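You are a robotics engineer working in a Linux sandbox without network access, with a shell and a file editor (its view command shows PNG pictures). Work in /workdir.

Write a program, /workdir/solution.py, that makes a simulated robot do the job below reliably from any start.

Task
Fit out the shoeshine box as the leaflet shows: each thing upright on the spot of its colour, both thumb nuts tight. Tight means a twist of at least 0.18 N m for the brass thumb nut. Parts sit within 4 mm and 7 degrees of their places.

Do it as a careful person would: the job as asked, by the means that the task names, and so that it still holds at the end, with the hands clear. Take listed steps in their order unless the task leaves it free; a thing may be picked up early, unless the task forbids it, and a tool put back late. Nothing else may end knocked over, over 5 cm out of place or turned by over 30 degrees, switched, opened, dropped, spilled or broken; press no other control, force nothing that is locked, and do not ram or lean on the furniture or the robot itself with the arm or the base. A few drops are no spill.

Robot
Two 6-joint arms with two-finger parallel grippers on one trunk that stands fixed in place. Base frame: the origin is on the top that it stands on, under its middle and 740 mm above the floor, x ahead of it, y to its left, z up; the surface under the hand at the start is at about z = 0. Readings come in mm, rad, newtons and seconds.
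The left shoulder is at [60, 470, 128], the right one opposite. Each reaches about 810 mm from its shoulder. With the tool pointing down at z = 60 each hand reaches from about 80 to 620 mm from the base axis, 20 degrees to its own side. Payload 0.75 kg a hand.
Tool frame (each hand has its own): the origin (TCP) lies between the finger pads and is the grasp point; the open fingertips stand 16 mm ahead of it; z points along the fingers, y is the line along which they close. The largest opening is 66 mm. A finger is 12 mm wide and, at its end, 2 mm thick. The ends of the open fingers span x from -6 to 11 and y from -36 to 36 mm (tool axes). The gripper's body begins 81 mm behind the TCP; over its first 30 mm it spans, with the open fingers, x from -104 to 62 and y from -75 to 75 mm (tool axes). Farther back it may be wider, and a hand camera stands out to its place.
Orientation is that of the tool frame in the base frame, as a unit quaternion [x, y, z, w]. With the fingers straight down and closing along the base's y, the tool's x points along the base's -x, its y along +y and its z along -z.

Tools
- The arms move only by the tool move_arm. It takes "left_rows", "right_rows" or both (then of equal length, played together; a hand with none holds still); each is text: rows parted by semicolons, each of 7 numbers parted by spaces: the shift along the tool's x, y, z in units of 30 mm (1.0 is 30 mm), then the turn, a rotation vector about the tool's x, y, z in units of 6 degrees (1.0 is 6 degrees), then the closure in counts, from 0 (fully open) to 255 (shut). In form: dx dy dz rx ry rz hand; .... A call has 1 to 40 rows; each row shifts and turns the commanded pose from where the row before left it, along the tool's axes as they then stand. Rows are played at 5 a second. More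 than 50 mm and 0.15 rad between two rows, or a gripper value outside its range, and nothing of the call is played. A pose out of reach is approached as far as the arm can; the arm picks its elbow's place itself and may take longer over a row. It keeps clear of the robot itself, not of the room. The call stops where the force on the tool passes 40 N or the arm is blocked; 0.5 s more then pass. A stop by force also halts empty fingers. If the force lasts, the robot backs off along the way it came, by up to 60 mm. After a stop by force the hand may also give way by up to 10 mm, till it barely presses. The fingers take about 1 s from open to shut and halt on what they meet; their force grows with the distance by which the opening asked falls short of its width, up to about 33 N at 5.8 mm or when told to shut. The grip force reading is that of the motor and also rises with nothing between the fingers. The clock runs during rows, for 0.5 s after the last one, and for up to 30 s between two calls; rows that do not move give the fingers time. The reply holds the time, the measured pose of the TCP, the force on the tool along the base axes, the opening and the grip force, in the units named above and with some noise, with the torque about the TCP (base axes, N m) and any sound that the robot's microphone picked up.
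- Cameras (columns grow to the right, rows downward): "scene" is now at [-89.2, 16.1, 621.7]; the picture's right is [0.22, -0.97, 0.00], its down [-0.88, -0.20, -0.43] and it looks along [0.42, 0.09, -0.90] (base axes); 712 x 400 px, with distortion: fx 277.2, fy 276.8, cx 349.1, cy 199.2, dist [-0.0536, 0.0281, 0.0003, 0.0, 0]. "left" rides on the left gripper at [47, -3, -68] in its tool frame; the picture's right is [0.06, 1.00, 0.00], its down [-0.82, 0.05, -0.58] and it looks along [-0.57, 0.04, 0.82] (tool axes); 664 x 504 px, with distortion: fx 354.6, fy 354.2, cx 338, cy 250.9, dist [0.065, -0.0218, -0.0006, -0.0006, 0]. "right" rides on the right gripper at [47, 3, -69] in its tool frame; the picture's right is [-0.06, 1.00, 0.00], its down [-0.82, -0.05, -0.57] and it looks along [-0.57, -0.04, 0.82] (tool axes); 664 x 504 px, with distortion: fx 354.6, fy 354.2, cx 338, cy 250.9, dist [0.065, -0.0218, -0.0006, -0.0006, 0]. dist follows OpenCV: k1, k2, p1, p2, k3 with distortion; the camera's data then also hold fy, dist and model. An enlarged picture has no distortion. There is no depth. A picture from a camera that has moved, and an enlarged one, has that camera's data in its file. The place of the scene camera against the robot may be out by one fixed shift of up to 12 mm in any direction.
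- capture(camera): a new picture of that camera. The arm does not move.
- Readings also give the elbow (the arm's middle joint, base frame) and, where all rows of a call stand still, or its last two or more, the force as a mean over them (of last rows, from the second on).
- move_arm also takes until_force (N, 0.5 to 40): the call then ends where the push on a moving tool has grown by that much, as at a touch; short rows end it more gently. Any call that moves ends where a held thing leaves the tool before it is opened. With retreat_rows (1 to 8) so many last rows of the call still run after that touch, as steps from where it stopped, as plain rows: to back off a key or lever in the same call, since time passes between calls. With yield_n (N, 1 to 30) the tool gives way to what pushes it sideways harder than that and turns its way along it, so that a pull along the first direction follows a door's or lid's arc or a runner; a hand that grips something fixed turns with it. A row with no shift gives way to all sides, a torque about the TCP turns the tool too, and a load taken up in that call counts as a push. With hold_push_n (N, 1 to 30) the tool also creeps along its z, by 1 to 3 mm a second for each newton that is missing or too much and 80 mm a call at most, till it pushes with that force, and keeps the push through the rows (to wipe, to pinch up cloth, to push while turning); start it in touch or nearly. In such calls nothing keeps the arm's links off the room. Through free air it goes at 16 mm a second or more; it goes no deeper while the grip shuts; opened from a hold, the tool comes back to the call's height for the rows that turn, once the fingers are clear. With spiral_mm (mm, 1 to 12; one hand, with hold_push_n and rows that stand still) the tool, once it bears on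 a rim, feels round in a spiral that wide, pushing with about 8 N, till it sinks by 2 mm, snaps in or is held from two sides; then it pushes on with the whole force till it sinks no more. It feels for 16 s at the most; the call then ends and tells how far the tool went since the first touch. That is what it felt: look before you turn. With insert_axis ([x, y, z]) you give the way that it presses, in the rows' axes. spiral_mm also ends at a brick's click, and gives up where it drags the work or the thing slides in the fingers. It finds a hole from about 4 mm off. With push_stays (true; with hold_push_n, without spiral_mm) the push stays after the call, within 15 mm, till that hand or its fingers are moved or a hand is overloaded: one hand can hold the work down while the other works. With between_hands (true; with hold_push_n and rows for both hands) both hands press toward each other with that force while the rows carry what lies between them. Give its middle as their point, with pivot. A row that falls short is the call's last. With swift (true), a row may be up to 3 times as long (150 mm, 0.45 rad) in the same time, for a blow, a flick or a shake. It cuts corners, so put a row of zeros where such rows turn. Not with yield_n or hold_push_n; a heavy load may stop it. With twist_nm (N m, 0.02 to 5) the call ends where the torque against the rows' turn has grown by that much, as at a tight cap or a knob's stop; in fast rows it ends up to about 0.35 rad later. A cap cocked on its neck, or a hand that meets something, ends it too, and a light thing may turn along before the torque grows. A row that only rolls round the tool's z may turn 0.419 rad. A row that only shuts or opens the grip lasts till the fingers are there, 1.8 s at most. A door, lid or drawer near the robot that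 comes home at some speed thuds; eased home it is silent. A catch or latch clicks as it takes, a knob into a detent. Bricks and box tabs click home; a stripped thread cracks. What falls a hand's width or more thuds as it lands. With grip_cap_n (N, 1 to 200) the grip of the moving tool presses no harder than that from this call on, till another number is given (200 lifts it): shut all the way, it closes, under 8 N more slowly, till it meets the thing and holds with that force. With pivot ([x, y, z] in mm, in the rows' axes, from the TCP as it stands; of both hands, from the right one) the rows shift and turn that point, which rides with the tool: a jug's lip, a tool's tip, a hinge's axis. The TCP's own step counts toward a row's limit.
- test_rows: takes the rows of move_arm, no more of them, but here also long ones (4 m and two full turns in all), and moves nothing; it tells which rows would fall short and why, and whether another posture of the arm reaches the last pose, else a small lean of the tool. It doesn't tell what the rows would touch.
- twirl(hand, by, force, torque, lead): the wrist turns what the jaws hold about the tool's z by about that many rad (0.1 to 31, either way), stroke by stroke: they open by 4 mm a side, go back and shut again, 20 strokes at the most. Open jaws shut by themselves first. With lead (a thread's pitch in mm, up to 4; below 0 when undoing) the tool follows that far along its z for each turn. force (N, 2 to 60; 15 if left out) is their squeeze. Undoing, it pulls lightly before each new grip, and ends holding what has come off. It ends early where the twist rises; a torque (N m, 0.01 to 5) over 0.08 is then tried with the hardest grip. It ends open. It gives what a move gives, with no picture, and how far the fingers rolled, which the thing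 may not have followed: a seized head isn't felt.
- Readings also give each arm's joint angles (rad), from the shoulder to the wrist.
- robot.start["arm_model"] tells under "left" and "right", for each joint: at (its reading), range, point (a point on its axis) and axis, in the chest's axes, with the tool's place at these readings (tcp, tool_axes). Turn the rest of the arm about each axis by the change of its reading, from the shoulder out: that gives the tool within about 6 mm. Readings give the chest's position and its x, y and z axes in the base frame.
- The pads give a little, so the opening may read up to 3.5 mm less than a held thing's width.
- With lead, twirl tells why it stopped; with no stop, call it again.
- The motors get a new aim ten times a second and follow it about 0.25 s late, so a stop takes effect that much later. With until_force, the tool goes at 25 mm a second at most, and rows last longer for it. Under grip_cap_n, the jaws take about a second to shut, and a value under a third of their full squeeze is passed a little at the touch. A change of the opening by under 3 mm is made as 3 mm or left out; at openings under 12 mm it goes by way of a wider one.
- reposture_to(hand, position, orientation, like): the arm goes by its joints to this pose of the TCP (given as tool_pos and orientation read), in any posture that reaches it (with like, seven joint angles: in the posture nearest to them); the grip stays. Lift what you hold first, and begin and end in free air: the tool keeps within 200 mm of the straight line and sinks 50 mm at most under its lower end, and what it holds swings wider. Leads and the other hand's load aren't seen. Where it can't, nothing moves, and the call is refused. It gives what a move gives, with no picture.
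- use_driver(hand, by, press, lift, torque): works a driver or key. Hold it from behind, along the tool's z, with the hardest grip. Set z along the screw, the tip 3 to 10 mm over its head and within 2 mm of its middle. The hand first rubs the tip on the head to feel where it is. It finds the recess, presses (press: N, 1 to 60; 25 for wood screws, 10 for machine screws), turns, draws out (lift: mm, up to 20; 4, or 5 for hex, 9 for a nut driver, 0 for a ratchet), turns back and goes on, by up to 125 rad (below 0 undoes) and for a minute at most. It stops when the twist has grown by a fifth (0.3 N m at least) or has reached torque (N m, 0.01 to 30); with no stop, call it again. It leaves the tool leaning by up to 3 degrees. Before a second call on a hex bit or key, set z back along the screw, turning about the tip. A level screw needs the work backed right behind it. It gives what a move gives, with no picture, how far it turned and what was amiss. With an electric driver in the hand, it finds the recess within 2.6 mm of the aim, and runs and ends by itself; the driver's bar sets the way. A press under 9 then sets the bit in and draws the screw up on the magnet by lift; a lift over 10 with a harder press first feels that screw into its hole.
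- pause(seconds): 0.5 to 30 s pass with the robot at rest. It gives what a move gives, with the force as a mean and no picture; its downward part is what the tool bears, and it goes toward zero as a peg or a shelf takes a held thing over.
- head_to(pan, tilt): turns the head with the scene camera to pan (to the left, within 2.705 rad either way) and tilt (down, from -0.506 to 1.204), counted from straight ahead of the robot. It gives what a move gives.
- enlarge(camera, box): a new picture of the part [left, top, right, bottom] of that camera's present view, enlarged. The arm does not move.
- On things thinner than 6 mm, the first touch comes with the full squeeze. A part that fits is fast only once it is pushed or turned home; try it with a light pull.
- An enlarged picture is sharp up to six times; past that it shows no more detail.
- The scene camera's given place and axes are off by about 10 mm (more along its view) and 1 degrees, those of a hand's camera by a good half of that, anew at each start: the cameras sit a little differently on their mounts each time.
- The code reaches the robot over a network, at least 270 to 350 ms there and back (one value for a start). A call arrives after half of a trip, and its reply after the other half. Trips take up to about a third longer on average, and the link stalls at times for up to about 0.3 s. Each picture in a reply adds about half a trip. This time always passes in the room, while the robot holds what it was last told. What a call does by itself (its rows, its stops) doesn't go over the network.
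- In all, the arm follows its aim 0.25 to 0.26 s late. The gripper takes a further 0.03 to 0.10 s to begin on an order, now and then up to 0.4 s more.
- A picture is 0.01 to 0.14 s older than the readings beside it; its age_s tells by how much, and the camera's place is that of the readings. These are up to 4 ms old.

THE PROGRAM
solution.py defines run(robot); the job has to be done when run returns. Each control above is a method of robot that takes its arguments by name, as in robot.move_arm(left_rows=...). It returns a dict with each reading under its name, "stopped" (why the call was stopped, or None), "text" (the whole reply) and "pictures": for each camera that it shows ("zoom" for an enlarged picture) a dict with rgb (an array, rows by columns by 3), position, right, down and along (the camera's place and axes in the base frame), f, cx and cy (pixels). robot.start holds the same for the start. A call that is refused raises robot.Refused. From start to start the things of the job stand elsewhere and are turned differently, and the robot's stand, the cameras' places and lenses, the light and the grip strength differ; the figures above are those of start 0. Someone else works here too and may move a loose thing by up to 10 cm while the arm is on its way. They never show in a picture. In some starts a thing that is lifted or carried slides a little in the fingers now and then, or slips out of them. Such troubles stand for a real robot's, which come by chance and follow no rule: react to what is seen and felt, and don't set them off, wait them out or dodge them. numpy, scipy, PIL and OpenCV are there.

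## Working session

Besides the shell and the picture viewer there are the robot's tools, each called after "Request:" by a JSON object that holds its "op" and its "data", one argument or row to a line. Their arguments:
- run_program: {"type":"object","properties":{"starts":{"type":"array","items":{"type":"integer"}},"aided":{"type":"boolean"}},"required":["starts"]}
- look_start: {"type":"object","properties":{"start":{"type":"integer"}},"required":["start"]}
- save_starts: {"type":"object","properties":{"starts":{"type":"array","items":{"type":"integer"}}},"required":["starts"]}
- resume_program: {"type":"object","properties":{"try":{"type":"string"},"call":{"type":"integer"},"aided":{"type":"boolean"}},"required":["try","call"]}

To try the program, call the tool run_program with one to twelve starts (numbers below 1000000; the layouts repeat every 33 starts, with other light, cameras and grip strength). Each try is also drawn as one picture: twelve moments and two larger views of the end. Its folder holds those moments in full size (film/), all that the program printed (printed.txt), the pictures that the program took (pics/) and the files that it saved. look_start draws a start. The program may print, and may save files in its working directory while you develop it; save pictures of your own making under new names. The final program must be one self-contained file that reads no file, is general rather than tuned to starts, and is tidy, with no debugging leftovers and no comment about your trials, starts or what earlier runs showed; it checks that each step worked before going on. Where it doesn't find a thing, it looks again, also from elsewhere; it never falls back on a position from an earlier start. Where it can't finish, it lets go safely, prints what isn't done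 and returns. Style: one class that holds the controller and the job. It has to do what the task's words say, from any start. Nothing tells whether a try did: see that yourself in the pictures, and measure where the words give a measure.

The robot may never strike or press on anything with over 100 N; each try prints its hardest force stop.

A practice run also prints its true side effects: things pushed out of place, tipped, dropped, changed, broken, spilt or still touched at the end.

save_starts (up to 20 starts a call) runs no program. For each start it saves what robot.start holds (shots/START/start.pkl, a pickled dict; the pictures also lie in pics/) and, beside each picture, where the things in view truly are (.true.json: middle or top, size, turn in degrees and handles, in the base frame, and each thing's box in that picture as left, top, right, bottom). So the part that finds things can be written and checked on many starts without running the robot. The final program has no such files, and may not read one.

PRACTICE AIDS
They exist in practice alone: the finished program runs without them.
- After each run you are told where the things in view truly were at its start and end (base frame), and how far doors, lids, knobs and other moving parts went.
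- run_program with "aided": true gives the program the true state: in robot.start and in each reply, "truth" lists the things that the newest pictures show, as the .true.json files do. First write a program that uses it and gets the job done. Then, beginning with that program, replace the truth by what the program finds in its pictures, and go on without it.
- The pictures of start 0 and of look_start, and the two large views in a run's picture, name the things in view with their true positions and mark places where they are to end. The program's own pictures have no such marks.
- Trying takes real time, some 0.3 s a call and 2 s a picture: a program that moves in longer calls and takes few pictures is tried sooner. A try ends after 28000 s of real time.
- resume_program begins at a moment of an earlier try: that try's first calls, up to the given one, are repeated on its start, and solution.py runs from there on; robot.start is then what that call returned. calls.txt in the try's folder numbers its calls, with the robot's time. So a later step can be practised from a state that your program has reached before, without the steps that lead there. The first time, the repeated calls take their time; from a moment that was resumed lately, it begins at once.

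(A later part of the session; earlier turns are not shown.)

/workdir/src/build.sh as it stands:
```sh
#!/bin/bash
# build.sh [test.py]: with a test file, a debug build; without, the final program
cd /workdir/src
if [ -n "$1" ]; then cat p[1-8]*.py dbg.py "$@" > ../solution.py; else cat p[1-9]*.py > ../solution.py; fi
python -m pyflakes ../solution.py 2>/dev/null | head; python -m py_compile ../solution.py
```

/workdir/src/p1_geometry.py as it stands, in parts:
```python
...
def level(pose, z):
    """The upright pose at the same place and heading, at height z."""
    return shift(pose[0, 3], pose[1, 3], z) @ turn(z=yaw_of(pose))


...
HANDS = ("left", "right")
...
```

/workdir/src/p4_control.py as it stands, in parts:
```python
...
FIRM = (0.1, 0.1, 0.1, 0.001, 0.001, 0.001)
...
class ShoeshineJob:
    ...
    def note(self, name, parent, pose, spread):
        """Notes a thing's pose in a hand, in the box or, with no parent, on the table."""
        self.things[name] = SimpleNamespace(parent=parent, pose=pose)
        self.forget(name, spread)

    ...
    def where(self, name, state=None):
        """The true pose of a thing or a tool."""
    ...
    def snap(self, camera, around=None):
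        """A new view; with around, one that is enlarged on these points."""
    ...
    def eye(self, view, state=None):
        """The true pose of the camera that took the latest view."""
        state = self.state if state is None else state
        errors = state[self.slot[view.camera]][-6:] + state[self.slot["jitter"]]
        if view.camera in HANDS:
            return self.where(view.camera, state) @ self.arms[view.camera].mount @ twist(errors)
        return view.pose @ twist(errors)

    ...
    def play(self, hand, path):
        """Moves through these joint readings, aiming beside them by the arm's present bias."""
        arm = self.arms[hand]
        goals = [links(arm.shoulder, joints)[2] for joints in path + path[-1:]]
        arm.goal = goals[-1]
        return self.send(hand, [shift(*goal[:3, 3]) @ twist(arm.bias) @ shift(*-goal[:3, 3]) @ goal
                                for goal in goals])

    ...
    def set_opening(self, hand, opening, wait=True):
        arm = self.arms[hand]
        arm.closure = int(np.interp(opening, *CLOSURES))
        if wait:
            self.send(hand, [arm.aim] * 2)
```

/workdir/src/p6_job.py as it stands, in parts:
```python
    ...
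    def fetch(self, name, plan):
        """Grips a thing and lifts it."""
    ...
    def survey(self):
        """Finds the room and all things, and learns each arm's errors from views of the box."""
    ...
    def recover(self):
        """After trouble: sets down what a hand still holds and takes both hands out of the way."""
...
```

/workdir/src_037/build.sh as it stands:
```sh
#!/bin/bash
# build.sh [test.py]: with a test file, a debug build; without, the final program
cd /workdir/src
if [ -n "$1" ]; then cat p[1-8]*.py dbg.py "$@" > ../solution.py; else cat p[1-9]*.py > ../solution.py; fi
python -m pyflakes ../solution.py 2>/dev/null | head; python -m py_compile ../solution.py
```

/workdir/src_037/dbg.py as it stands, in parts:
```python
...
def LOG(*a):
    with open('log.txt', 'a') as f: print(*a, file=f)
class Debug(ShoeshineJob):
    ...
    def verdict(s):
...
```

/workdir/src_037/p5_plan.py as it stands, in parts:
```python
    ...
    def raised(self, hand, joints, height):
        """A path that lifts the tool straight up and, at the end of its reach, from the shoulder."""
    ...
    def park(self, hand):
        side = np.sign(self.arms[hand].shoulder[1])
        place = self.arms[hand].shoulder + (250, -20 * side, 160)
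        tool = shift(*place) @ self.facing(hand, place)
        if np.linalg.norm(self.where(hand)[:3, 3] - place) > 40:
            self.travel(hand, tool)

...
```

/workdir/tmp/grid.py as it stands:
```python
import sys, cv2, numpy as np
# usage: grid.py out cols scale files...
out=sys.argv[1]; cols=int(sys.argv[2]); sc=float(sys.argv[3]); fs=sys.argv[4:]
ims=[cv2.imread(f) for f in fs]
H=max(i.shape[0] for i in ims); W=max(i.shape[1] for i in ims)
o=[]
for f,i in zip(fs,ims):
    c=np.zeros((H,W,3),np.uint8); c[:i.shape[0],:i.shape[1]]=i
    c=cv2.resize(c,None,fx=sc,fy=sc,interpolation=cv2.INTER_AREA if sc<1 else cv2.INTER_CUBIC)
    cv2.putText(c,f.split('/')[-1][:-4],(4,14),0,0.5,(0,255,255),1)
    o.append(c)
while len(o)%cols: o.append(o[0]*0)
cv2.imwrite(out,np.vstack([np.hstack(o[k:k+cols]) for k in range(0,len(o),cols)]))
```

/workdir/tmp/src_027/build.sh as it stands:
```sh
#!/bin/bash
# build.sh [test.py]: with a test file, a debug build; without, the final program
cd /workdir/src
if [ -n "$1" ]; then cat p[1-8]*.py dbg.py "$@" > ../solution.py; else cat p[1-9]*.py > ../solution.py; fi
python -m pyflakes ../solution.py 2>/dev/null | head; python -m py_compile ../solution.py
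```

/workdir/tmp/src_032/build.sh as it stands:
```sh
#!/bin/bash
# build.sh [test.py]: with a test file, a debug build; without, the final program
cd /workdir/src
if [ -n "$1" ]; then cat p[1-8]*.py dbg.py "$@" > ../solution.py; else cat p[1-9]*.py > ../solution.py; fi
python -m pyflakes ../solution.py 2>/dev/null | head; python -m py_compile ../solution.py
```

View /workdir/tmp/a.png

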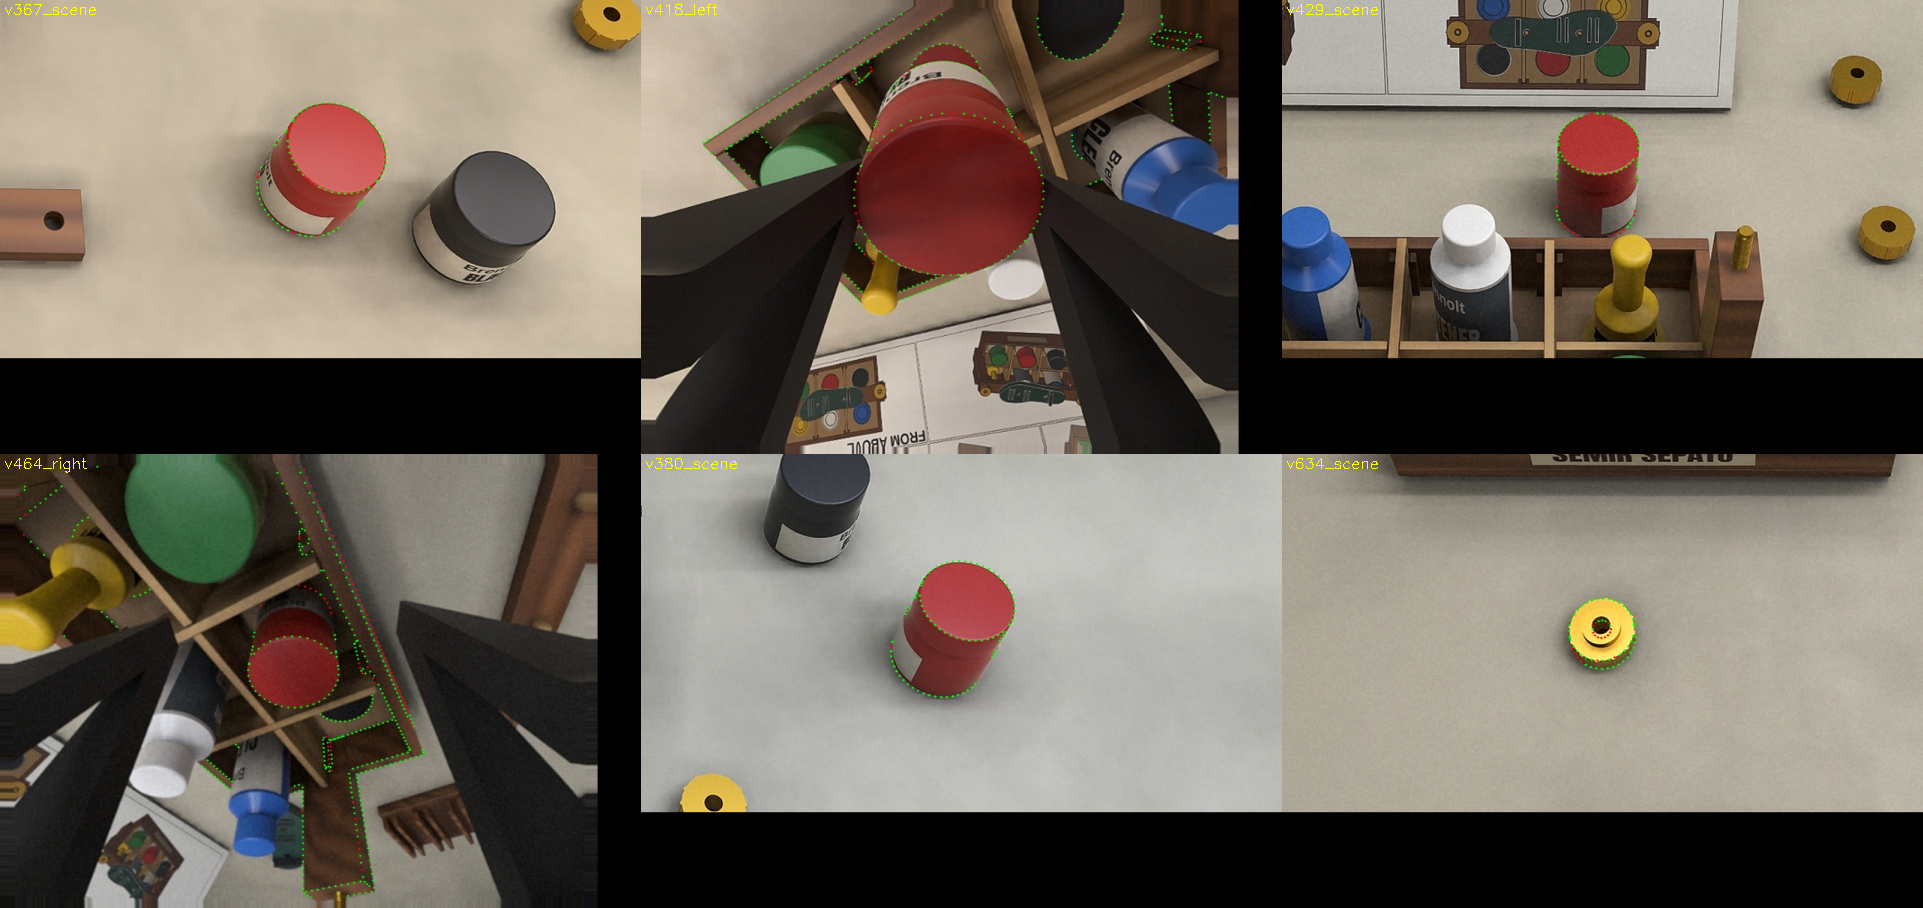

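```bash
cd /workdir/src; cat > t10.py <<'EOF'
def run(robot):
    j = Debug(robot); j.survey()
    k = int(abs(robot.start['left_tool_pos'][0]) * 10) % 3
    names = [['long divider', 'short divider 2', 'short divider 1'][k], 'brush', 'white bottle', 'blue bottle', 'nut 1', 'nut 2', 'footrest', 'bar']
    for name in names:
        try:
            plan = j.plan(name); hand = plan.hand; arm = j.arms[hand]
            LOG('== %d t%d PLAN %s %s' % (j.robot.n, j.robot.t, name, hand))
            j.park(HANDS[hand == 'left']); j.fetch(name, plan)
            j.play(hand, j.raised(hand, arm.joints, 45)[1:])
            place = j.where(name)[:3, 3] * (1, 1, 0)
            j.set_opening(hand, arm.opening + 5, wait=False)
            j.play(hand, j.raised(hand, arm.joints, 60)[1:])
            arm.held = None; j.note(name, None, level(j.where(name), 0), FIRM)
            j.set_opening(hand, 66); j.snap(hand); j.park(hand)
            j.snap('scene', place + 130 * np.vstack([np.eye(3)[:2], -np.eye(3)[:2]])); LOG('DROPPED', name, j.robot.n)
        except Trouble as t:
            LOG('TROUBLE', j.robot.n, t)
            with suppress(Trouble): j.recover()
    j.verdict()
EOF
./build.sh t10.py
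```

```text
(no output)
```

Request:
{"op": "run_program", "data": {
  "starts": [26,27,28,2,4,5],
  "aided": true
}}

```text
start 26: the program ran to its end; ended at 469 s after 214 calls; force stops 0; side effects: none; picture: runs/039_start26/film.png
truly, at the start (base frame, mm): shoeshine box middle [282.0, -21.0, 74.0], turned -88.0 degrees; long divider middle [188.0, 270.0, 34.0], turned -75.0 degrees; short divider middle [121.0, 252.0, 34.0], turned -75.0 degrees; short divider middle [155.0, 261.0, 34.0], turned -75.0 degrees; blue cleaner bottle middle [423.0, -483.0, 48.0], turned 46.0 degrees; white whitener bottle middle [141.0, -237.0, 48.0], turned -98.0 degrees; yellow dauber brush middle [402.0, -119.0, 39.0], turned -173.0 degrees; black cream jar middle [228.0, -497.0, 28.0], turned -121.0 degrees; red cream jar middle [285.0, -281.0, 28.0], turned 112.0 degrees; green cream jar middle [432.0, -269.0, 28.0], turned -103.0 degrees; bridge bar middle [115.0, -41.0, 12.0], turned -106.0 degrees; green footrest middle [401.0, 247.0, 11.0], turned -90.0 degrees; brass thumb nut middle [71.0, -319.0, 8.0], turned -105.0 degrees; brass thumb nut middle [273.0, -409.0, 8.0], turned -127.0 degrees; leaflet middle [572.0, -22.0, 133.0], turned -90.0 degrees; wooden divider holder middle [155.0, 261.0, 13.0], turned -75.0 degrees
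truly, at the end (base frame, mm): shoeshine box middle [282.0, -21.0, 74.0], turned -88.0 degrees; long divider middle [190.0, 270.0, 34.0], turned -75.0 degrees; short divider middle [119.0, 262.0, 34.0], turned -75.0 degrees; short divider middle [156.0, 261.0, 34.0], turned -75.0 degrees; blue cleaner bottle middle [349.0, -490.0, 20.0], turned 94.0 degrees; white whitener bottle middle [130.0, -313.0, 20.0], turned -8.0 degrees; yellow dauber brush middle [448.0, -129.0, 25.0], turned -137.0 degrees; black cream jar middle [228.0, -497.0, 28.0], turned -121.0 degrees; red cream jar middle [285.0, -281.0, 28.0], turned 112.0 degrees; green cream jar middle [432.0, -269.0, 28.0], turned -103.0 degrees; bridge bar middle [112.0, -53.0, 12.0], turned -106.0 degrees; green footrest middle [394.0, 252.0, 11.0], turned -94.0 degrees; brass thumb nut middle [71.0, -328.0, 8.0], turned -105.0 degrees; brass thumb nut middle [266.0, -413.0, 8.0], turned -128.0 degrees; wooden divider holder middle [156.0, 261.0, 13.0], turned -75.0 degrees

start 27: the program ran to its end; ended at 471 s after 210 calls; force stops 0; side effects: none; picture: runs/039_start27/film.png
truly, at the start (base frame, mm): shoeshine box middle [284.0, 18.0, 74.0], turned -95.0 degrees; long divider middle [291.0, 308.0, 34.0], turned -63.0 degrees; short divider middle [229.0, 276.0, 34.0], turned -63.0 degrees; short divider middle [260.0, 292.0, 34.0], turned -63.0 degrees; blue cleaner bottle middle [149.0, -172.0, 48.0], turned -90.0 degrees; white whitener bottle middle [418.0, -140.0, 48.0], turned -139.0 degrees; yellow dauber brush middle [211.0, -364.0, 39.0], turned -18.0 degrees; black cream jar middle [445.0, -290.0, 28.0], turned 8.0 degrees; red cream jar middle [296.0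, -222.0, 28.0], turned 120.0 degrees; green cream jar middle [310.0, -314.0, 28.0], turned -90.0 degrees; bridge bar middle [146.0, 28.0, 12.0], turned -90.0 degrees; green footrest middle [420.0, 240.0, 11.0], turned 91.0 degrees; brass thumb nut middle [80.0, -302.0, 8.0], turned 95.0 degrees; brass thumb nut middle [408.0, 27.0, 8.0], turned 66.0 degrees; wooden divider holder middle [260.0, 292.0, 13.0], turned -63.0 degrees
truly, at the end (base frame, mm): shoeshine box middle [284.0, 18.0, 74.0], turned -95.0 degrees; long divider middle [289.0, 307.0, 34.0], turned -63.0 degrees; short divider middle [227.0, 275.0, 34.0], turned -63.0 degrees; short divider middle [253.0, 306.0, 34.0], turned -63.0 degrees; blue cleaner bottle middle [142.0, -247.0, 20.0], turned -5.0 degrees; white whitener bottle middle [409.0, -149.0, 48.0], turned -143.0 degrees; yellow dauber brush middle [128.0, -353.0, 15.0], turned 101.0 degrees; black cream jar middle [445.0, -290.0, 28.0], turned 8.0 degrees; red cream jar middle [296.0, -222.0, 28.0], turned 120.0 degrees; green cream jar middle [310.0, -314.0, 28.0], turned -90.0 degrees; bridge bar middle [141.0, 39.0, 12.0], turned -89.0 degrees; green footrest middle [394.0, 248.0, 11.0], turned 80.0 degrees; brass thumb nut middle [84.0, -313.0, 8.0], turned 99.0 degrees; brass thumb nut middle [432.0, 108.0, 8.0], turned 40.0 degrees; wooden divider holder middle [258.0, 291.0, 13.0], turned -63.0 degrees

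start 28: the program ran to its end; ended at 454 s after 210 calls; force stops 0; side effects: none; picture: runs/039_start28/film.png
truly, at the start (base frame, mm): shoeshine box middle [349.0, 62.0, 74.0], turned -88.0 degrees; long divider middle [218.0, 299.0, 34.0], turned -105.0 degrees; short divider middle [151.0, 317.0, 34.0], turned -105.0 degrees; short divider middle [185.0, 308.0, 34.0], turned -105.0 degrees; blue cleaner bottle middle [319.0, -342.0, 48.0], turned -137.0 degrees; white whitener bottle middle [361.0, -150.0, 48.0], turned 92.0 degrees; yellow dauber brush middle [82.0, -173.0, 39.0], turned 69.0 degrees; black cream jar middle [566.0, -184.0, 28.0], turned -117.0 degrees; red cream jar middle [221.0, -299.0, 28.0], turned 139.0 degrees; green cream jar middle [364.0, -229.0, 28.0], turned -83.0 degrees; bridge bar middle [221.0, -15.0, 12.0], turned 84.0 degrees; green footrest middle [393.0, 379.0, 11.0], turned -54.0 degrees; brass thumb nut middle [485.0, 125.0, 8.0], turned 96.0 degrees; brass thumb nut middle [474.0, -20.0, 8.0], turned 100.0 degrees; wooden divider holder middle [185.0, 308.0, 13.0], turned -105.0 degrees; leaflet middle [620.0, 97.0, 133.0], turned -92.0 degrees
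truly, at the end (base frame, mm): shoeshine box middle [349.0, 62.0, 74.0], turned -88.0 degrees; long divider middle [214.0, 301.0, 34.0], turned -105.0 degrees; short divider middle [147.0, 318.0, 34.0], turned -105.0 degrees; short divider middle [175.0, 316.0, 48.0], turned -104.0 degrees; blue cleaner bottle middle [250.0, -381.0, 20.0], turned -60.0 degrees; white whitener bottle middle [307.0, -207.0, 20.0], turned 139.0 degrees; yellow dauber brush middle [76.0, -89.0, 15.0], turned -10.0 degrees; black cream jar middle [566.0, -184.0, 28.0], turned -117.0 degrees; red cream jar middle [221.0, -299.0, 28.0], turned 139.0 degrees; green cream jar middle [364.0, -229.0, 28.0], turned -83.0 degrees; bridge bar middle [217.0, -4.0, 12.0], turned 86.0 degrees; green footrest middle [377.0, 384.0, 11.0], turned -57.0 degrees; brass thumb nut middle [479.0, 131.0, 8.0], turned 90.0 degrees; brass thumb nut middle [467.0, -31.0, 8.0], turned 98.0 degrees; wooden divider holder middle [180.0, 310.0, 13.0], turned -105.0 degrees

start 2: the program ran to its end; ended at 429 s after 195 calls; force stops 0; side effects: shine cleaner on the floor; picture: runs/039_start2/film.png
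truly, at the start (base frame, mm): shoeshine box middle [385.0, 55.0, 74.0], turned -80.0 degrees; long divider middle [314.0, 349.0, 34.0], turned -74.0 degrees; short divider middle [247.0, 330.0, 34.0], turned -74.0 degrees; short divider middle [281.0, 339.0, 34.0], turned -74.0 degrees; blue cleaner bottle middle [122.0, -158.0, 48.0], turned -90.0 degrees; white whitener bottle middle [356.0, -337.0, 48.0], turned 99.0 degrees; yellow dauber brush middle [461.0, -219.0, 39.0], turned 177.0 degrees; black cream jar middle [234.0, -260.0, 28.0], turned -53.0 degrees; red cream jar middle [431.0, -359.0, 28.0], turned 109.0 degrees; green cream jar middle [184.0, -385.0, 28.0], turned -28.0 degrees; bridge bar middle [207.0, 52.0, 12.0], turned -77.0 degrees; green footrest middle [439.0, 355.0, 11.0], turned -118.0 degrees; brass thumb nut middle [112.0, -77.0, 8.0], turned -154.0 degrees; brass thumb nut middle [251.0, -153.0, 8.0], turned -119.0 degrees; leaflet middle [636.0, -8.0, 133.0], turned -90.0 degrees; wooden divider holder middle [281.0, 339.0, 13.0], turned -74.0 degrees
truly, at the end (base frame, mm): shoeshine box middle [385.0, 55.0, 74.0], turned -80.0 degrees; long divider middle [333.0, 359.0, 16.0], turned -74.0 degrees; short divider middle [244.0, 330.0, 34.0], turned -74.0 degrees; short divider middle [278.0, 339.0, 34.0], turned -74.0 degrees; blue cleaner bottle middle [-251.0, -121.0, -720.0], turned -90.0 degrees; white whitener bottle middle [353.0, -343.0, 48.0], turned 98.0 degrees; yellow dauber brush middle [397.0, -264.0, 15.0], turned 118.0 degrees; black cream jar middle [234.0, -260.0, 28.0], turned -53.0 degrees; red cream jar middle [431.0, -359.0, 28.0], turned 109.0 degrees; green cream jar middle [184.0, -385.0, 28.0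], turned -28.0 degrees; bridge bar middle [201.0, 65.0, 12.0], turned -77.0 degrees; green footrest middle [430.0, 355.0, 11.0], turned -120.0 degrees; brass thumb nut middle [110.0, -29.0, 8.0], turned 157.0 degrees; brass thumb nut middle [273.0, -198.0, 8.0], turned -125.0 degrees; wooden divider holder middle [278.0, 339.0, 13.0], turned -74.0 degrees

start 4: the program ran to its end; ended at 437 s after 203 calls; force stops 0; side effects: none; picture: runs/039_start4/film.png
truly, at the start (base frame, mm): shoeshine box middle [337.0, 71.0, 74.0], turned -90.0 degrees; long divider middle [275.0, 374.0, 34.0], turned -90.0 degrees; short divider middle [205.0, 374.0, 34.0], turned -90.0 degrees; short divider middle [240.0, 374.0, 34.0], turned -90.0 degrees; blue cleaner bottle middle [335.0, -284.0, 48.0], turned -179.0 degrees; white whitener bottle middle [568.0, -121.0, 48.0], turned 87.0 degrees; yellow dauber brush middle [303.0, -357.0, 39.0], turned 116.0 degrees; black cream jar middle [166.0, -162.0, 28.0], turned -26.0 degrees; red cream jar middle [394.0, -180.0, 28.0], turned -56.0 degrees; green cream jar middle [309.0, -109.0, 28.0], turned 79.0 degrees; bridge bar middle [188.0, 109.0, 12.0], turned 96.0 degrees; green footrest middle [397.0, 320.0, 11.0], turned -150.0 degrees; brass thumb nut middle [479.0, 88.0, 8.0], turned -56.0 degrees; brass thumb nut middle [151.0, -66.0, 8.0], turned -16.0 degrees; wooden divider holder middle [240.0, 374.0, 13.0], turned -90.0 degrees; leaflet middle [628.0, 154.0, 133.0], turned -89.0 degrees
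truly, at the end (base frame, mm): shoeshine box middle [337.0, 71.0, 74.0], turned -90.0 degrees; long divider middle [272.0, 375.0, 34.0], turned -89.0 degrees; short divider middle [200.0, 374.0, 34.0], turned -89.0 degrees; short divider middle [251.0, 376.0, 35.0], turned -89.0 degrees; blue cleaner bottle middle [261.0, -313.0, 20.0], turned 110.0 degrees; white whitener bottle middle [559.0, -130.0, 48.0], turned 88.0 degrees; yellow dauber brush middle [332.0, -418.0, 15.0], turned -6.0 degrees; black cream jar middle [166.0, -162.0, 28.0], turned -26.0 degrees; red cream jar middle [394.0, -180.0, 28.0], turned -56.0 degrees; green cream jar middle [309.0, -109.0, 28.0], turned 79.0 degrees; bridge bar middle [184.0, 123.0, 12.0], turned 96.0 degrees; green footrest middle [387.0, 321.0, 11.0], turned -145.0 degrees; brass thumb nut middle [465.0, 78.0, 14.0], turned -41.0 degrees; brass thumb nut middle [148.0, -56.0, 8.0], turned -16.0 degrees; wooden divider holder middle [235.0, 374.0, 13.0], turned -89.0 degrees

start 5: the program ran to its end; ended at 458 s after 207 calls; force stops 0; side effects: none; picture: runs/039_start5/film.png
truly, at the start (base frame, mm): shoeshine box middle [354.0, -89.0, 74.0], turned 92.0 degrees; long divider middle [301.0, 318.0, 34.0], turned -90.0 degrees; short divider middle [231.0, 318.0, 34.0], turned -90.0 degrees; short divider middle [266.0, 318.0, 34.0], turned -90.0 degrees; blue cleaner bottle middle [557.0, -444.0, 48.0], turned -55.0 degrees; white whitener bottle middle [322.0, -275.0, 48.0], turned -89.0 degrees; yellow dauber brush middle [365.0, -415.0, 39.0], turned 121.0 degrees; black cream jar middle [420.0, -305.0, 28.0], turned 170.0 degrees; red cream jar middle [181.0, -161.0,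 28.0], turned 69.0 degrees; green cream jar middle [90.0, -241.0, 28.0], turned -88.0 degrees; bridge bar middle [158.0, 97.0, 12.0], turned -124.0 degrees; green footrest middle [416.0, 120.0, 11.0], turned -9.0 degrees; brass thumb nut middle [187.0, -251.0, 8.0], turned 77.0 degrees; brass thumb nut middle [137.0, -356.0, 8.0], turned -125.0 degrees; leaflet middle [628.0, 45.0, 133.0], turned -92.0 degrees; wooden divider holder middle [266.0, 318.0, 13.0], turned -90.0 degrees
truly, at the end (base frame, mm): shoeshine box middle [354.0, -89.0, 74.0], turned 92.0 degrees; long divider middle [331.0, 324.0, 3.0], turned -90.0 degrees; short divider middle [228.0, 319.0, 34.0], turned -90.0 degrees; short divider middle [263.0, 319.0, 34.0], turned -90.0 degrees; blue cleaner bottle middle [487.0, -465.0, 20.0], turned -74.0 degrees; white whitener bottle middle [269.0, -329.0, 20.0], turned -43.0 degrees; yellow dauber brush middle [387.0, -316.0, 15.0], turned 89.0 degrees; black cream jar middle [420.0, -305.0, 28.0], turned 170.0 degrees; red cream jar middle [181.0, -161.0, 28.0], turned 69.0 degrees; green cream jar middle [90.0, -241.0, 28.0], turned -88.0 degrees; bridge bar middle [157.0, 84.0, 12.0], turned -126.0 degrees; green footrest middle [409.0, 129.0, 11.0], turned -10.0 degrees; brass thumb nut middle [179.0, -262.0, 8.0], turned 84.0 degrees; brass thumb nut middle [158.0, -419.0, 8.0], turned -169.0 degrees; wooden divider holder middle [263.0, 319.0, 13.0], turned -90.0 degrees
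```

```bash
cd /workdir/runs; for k in divider brush bottle nut; do F=""; for r in 039_*; do for n in $(grep "DROPPED.*$k" $r/log.txt | awk '{print $NF}'); do F="$F $r/v$(printf %03d $n)_scene.jpg"; done; done; echo $F > ../tmp/$k.txt; done; python ../tmp/grid.py ../tmp/a.png 4 0.45 $(cat ../tmp/divider.txt ../tmp/brush.txt); python ../tmp/grid.py ../tmp/b.png 4 0.45 $(cat ../tmp/bottle.txt ../tmp/nut.txt); grep TROUBLE 039*/log.txt
```

```text
039_start2/log.txt:TROUBLE 93 the right hand fell short: stopped in row 5 (right hand): the held thing left the tool; the commanded pose is now the measured one
039_start2/log.txt:TROUBLE 127 the nut 1 is not where it was
039_start27/log.txt:TROUBLE 166 the nut 2 is not where it was
```

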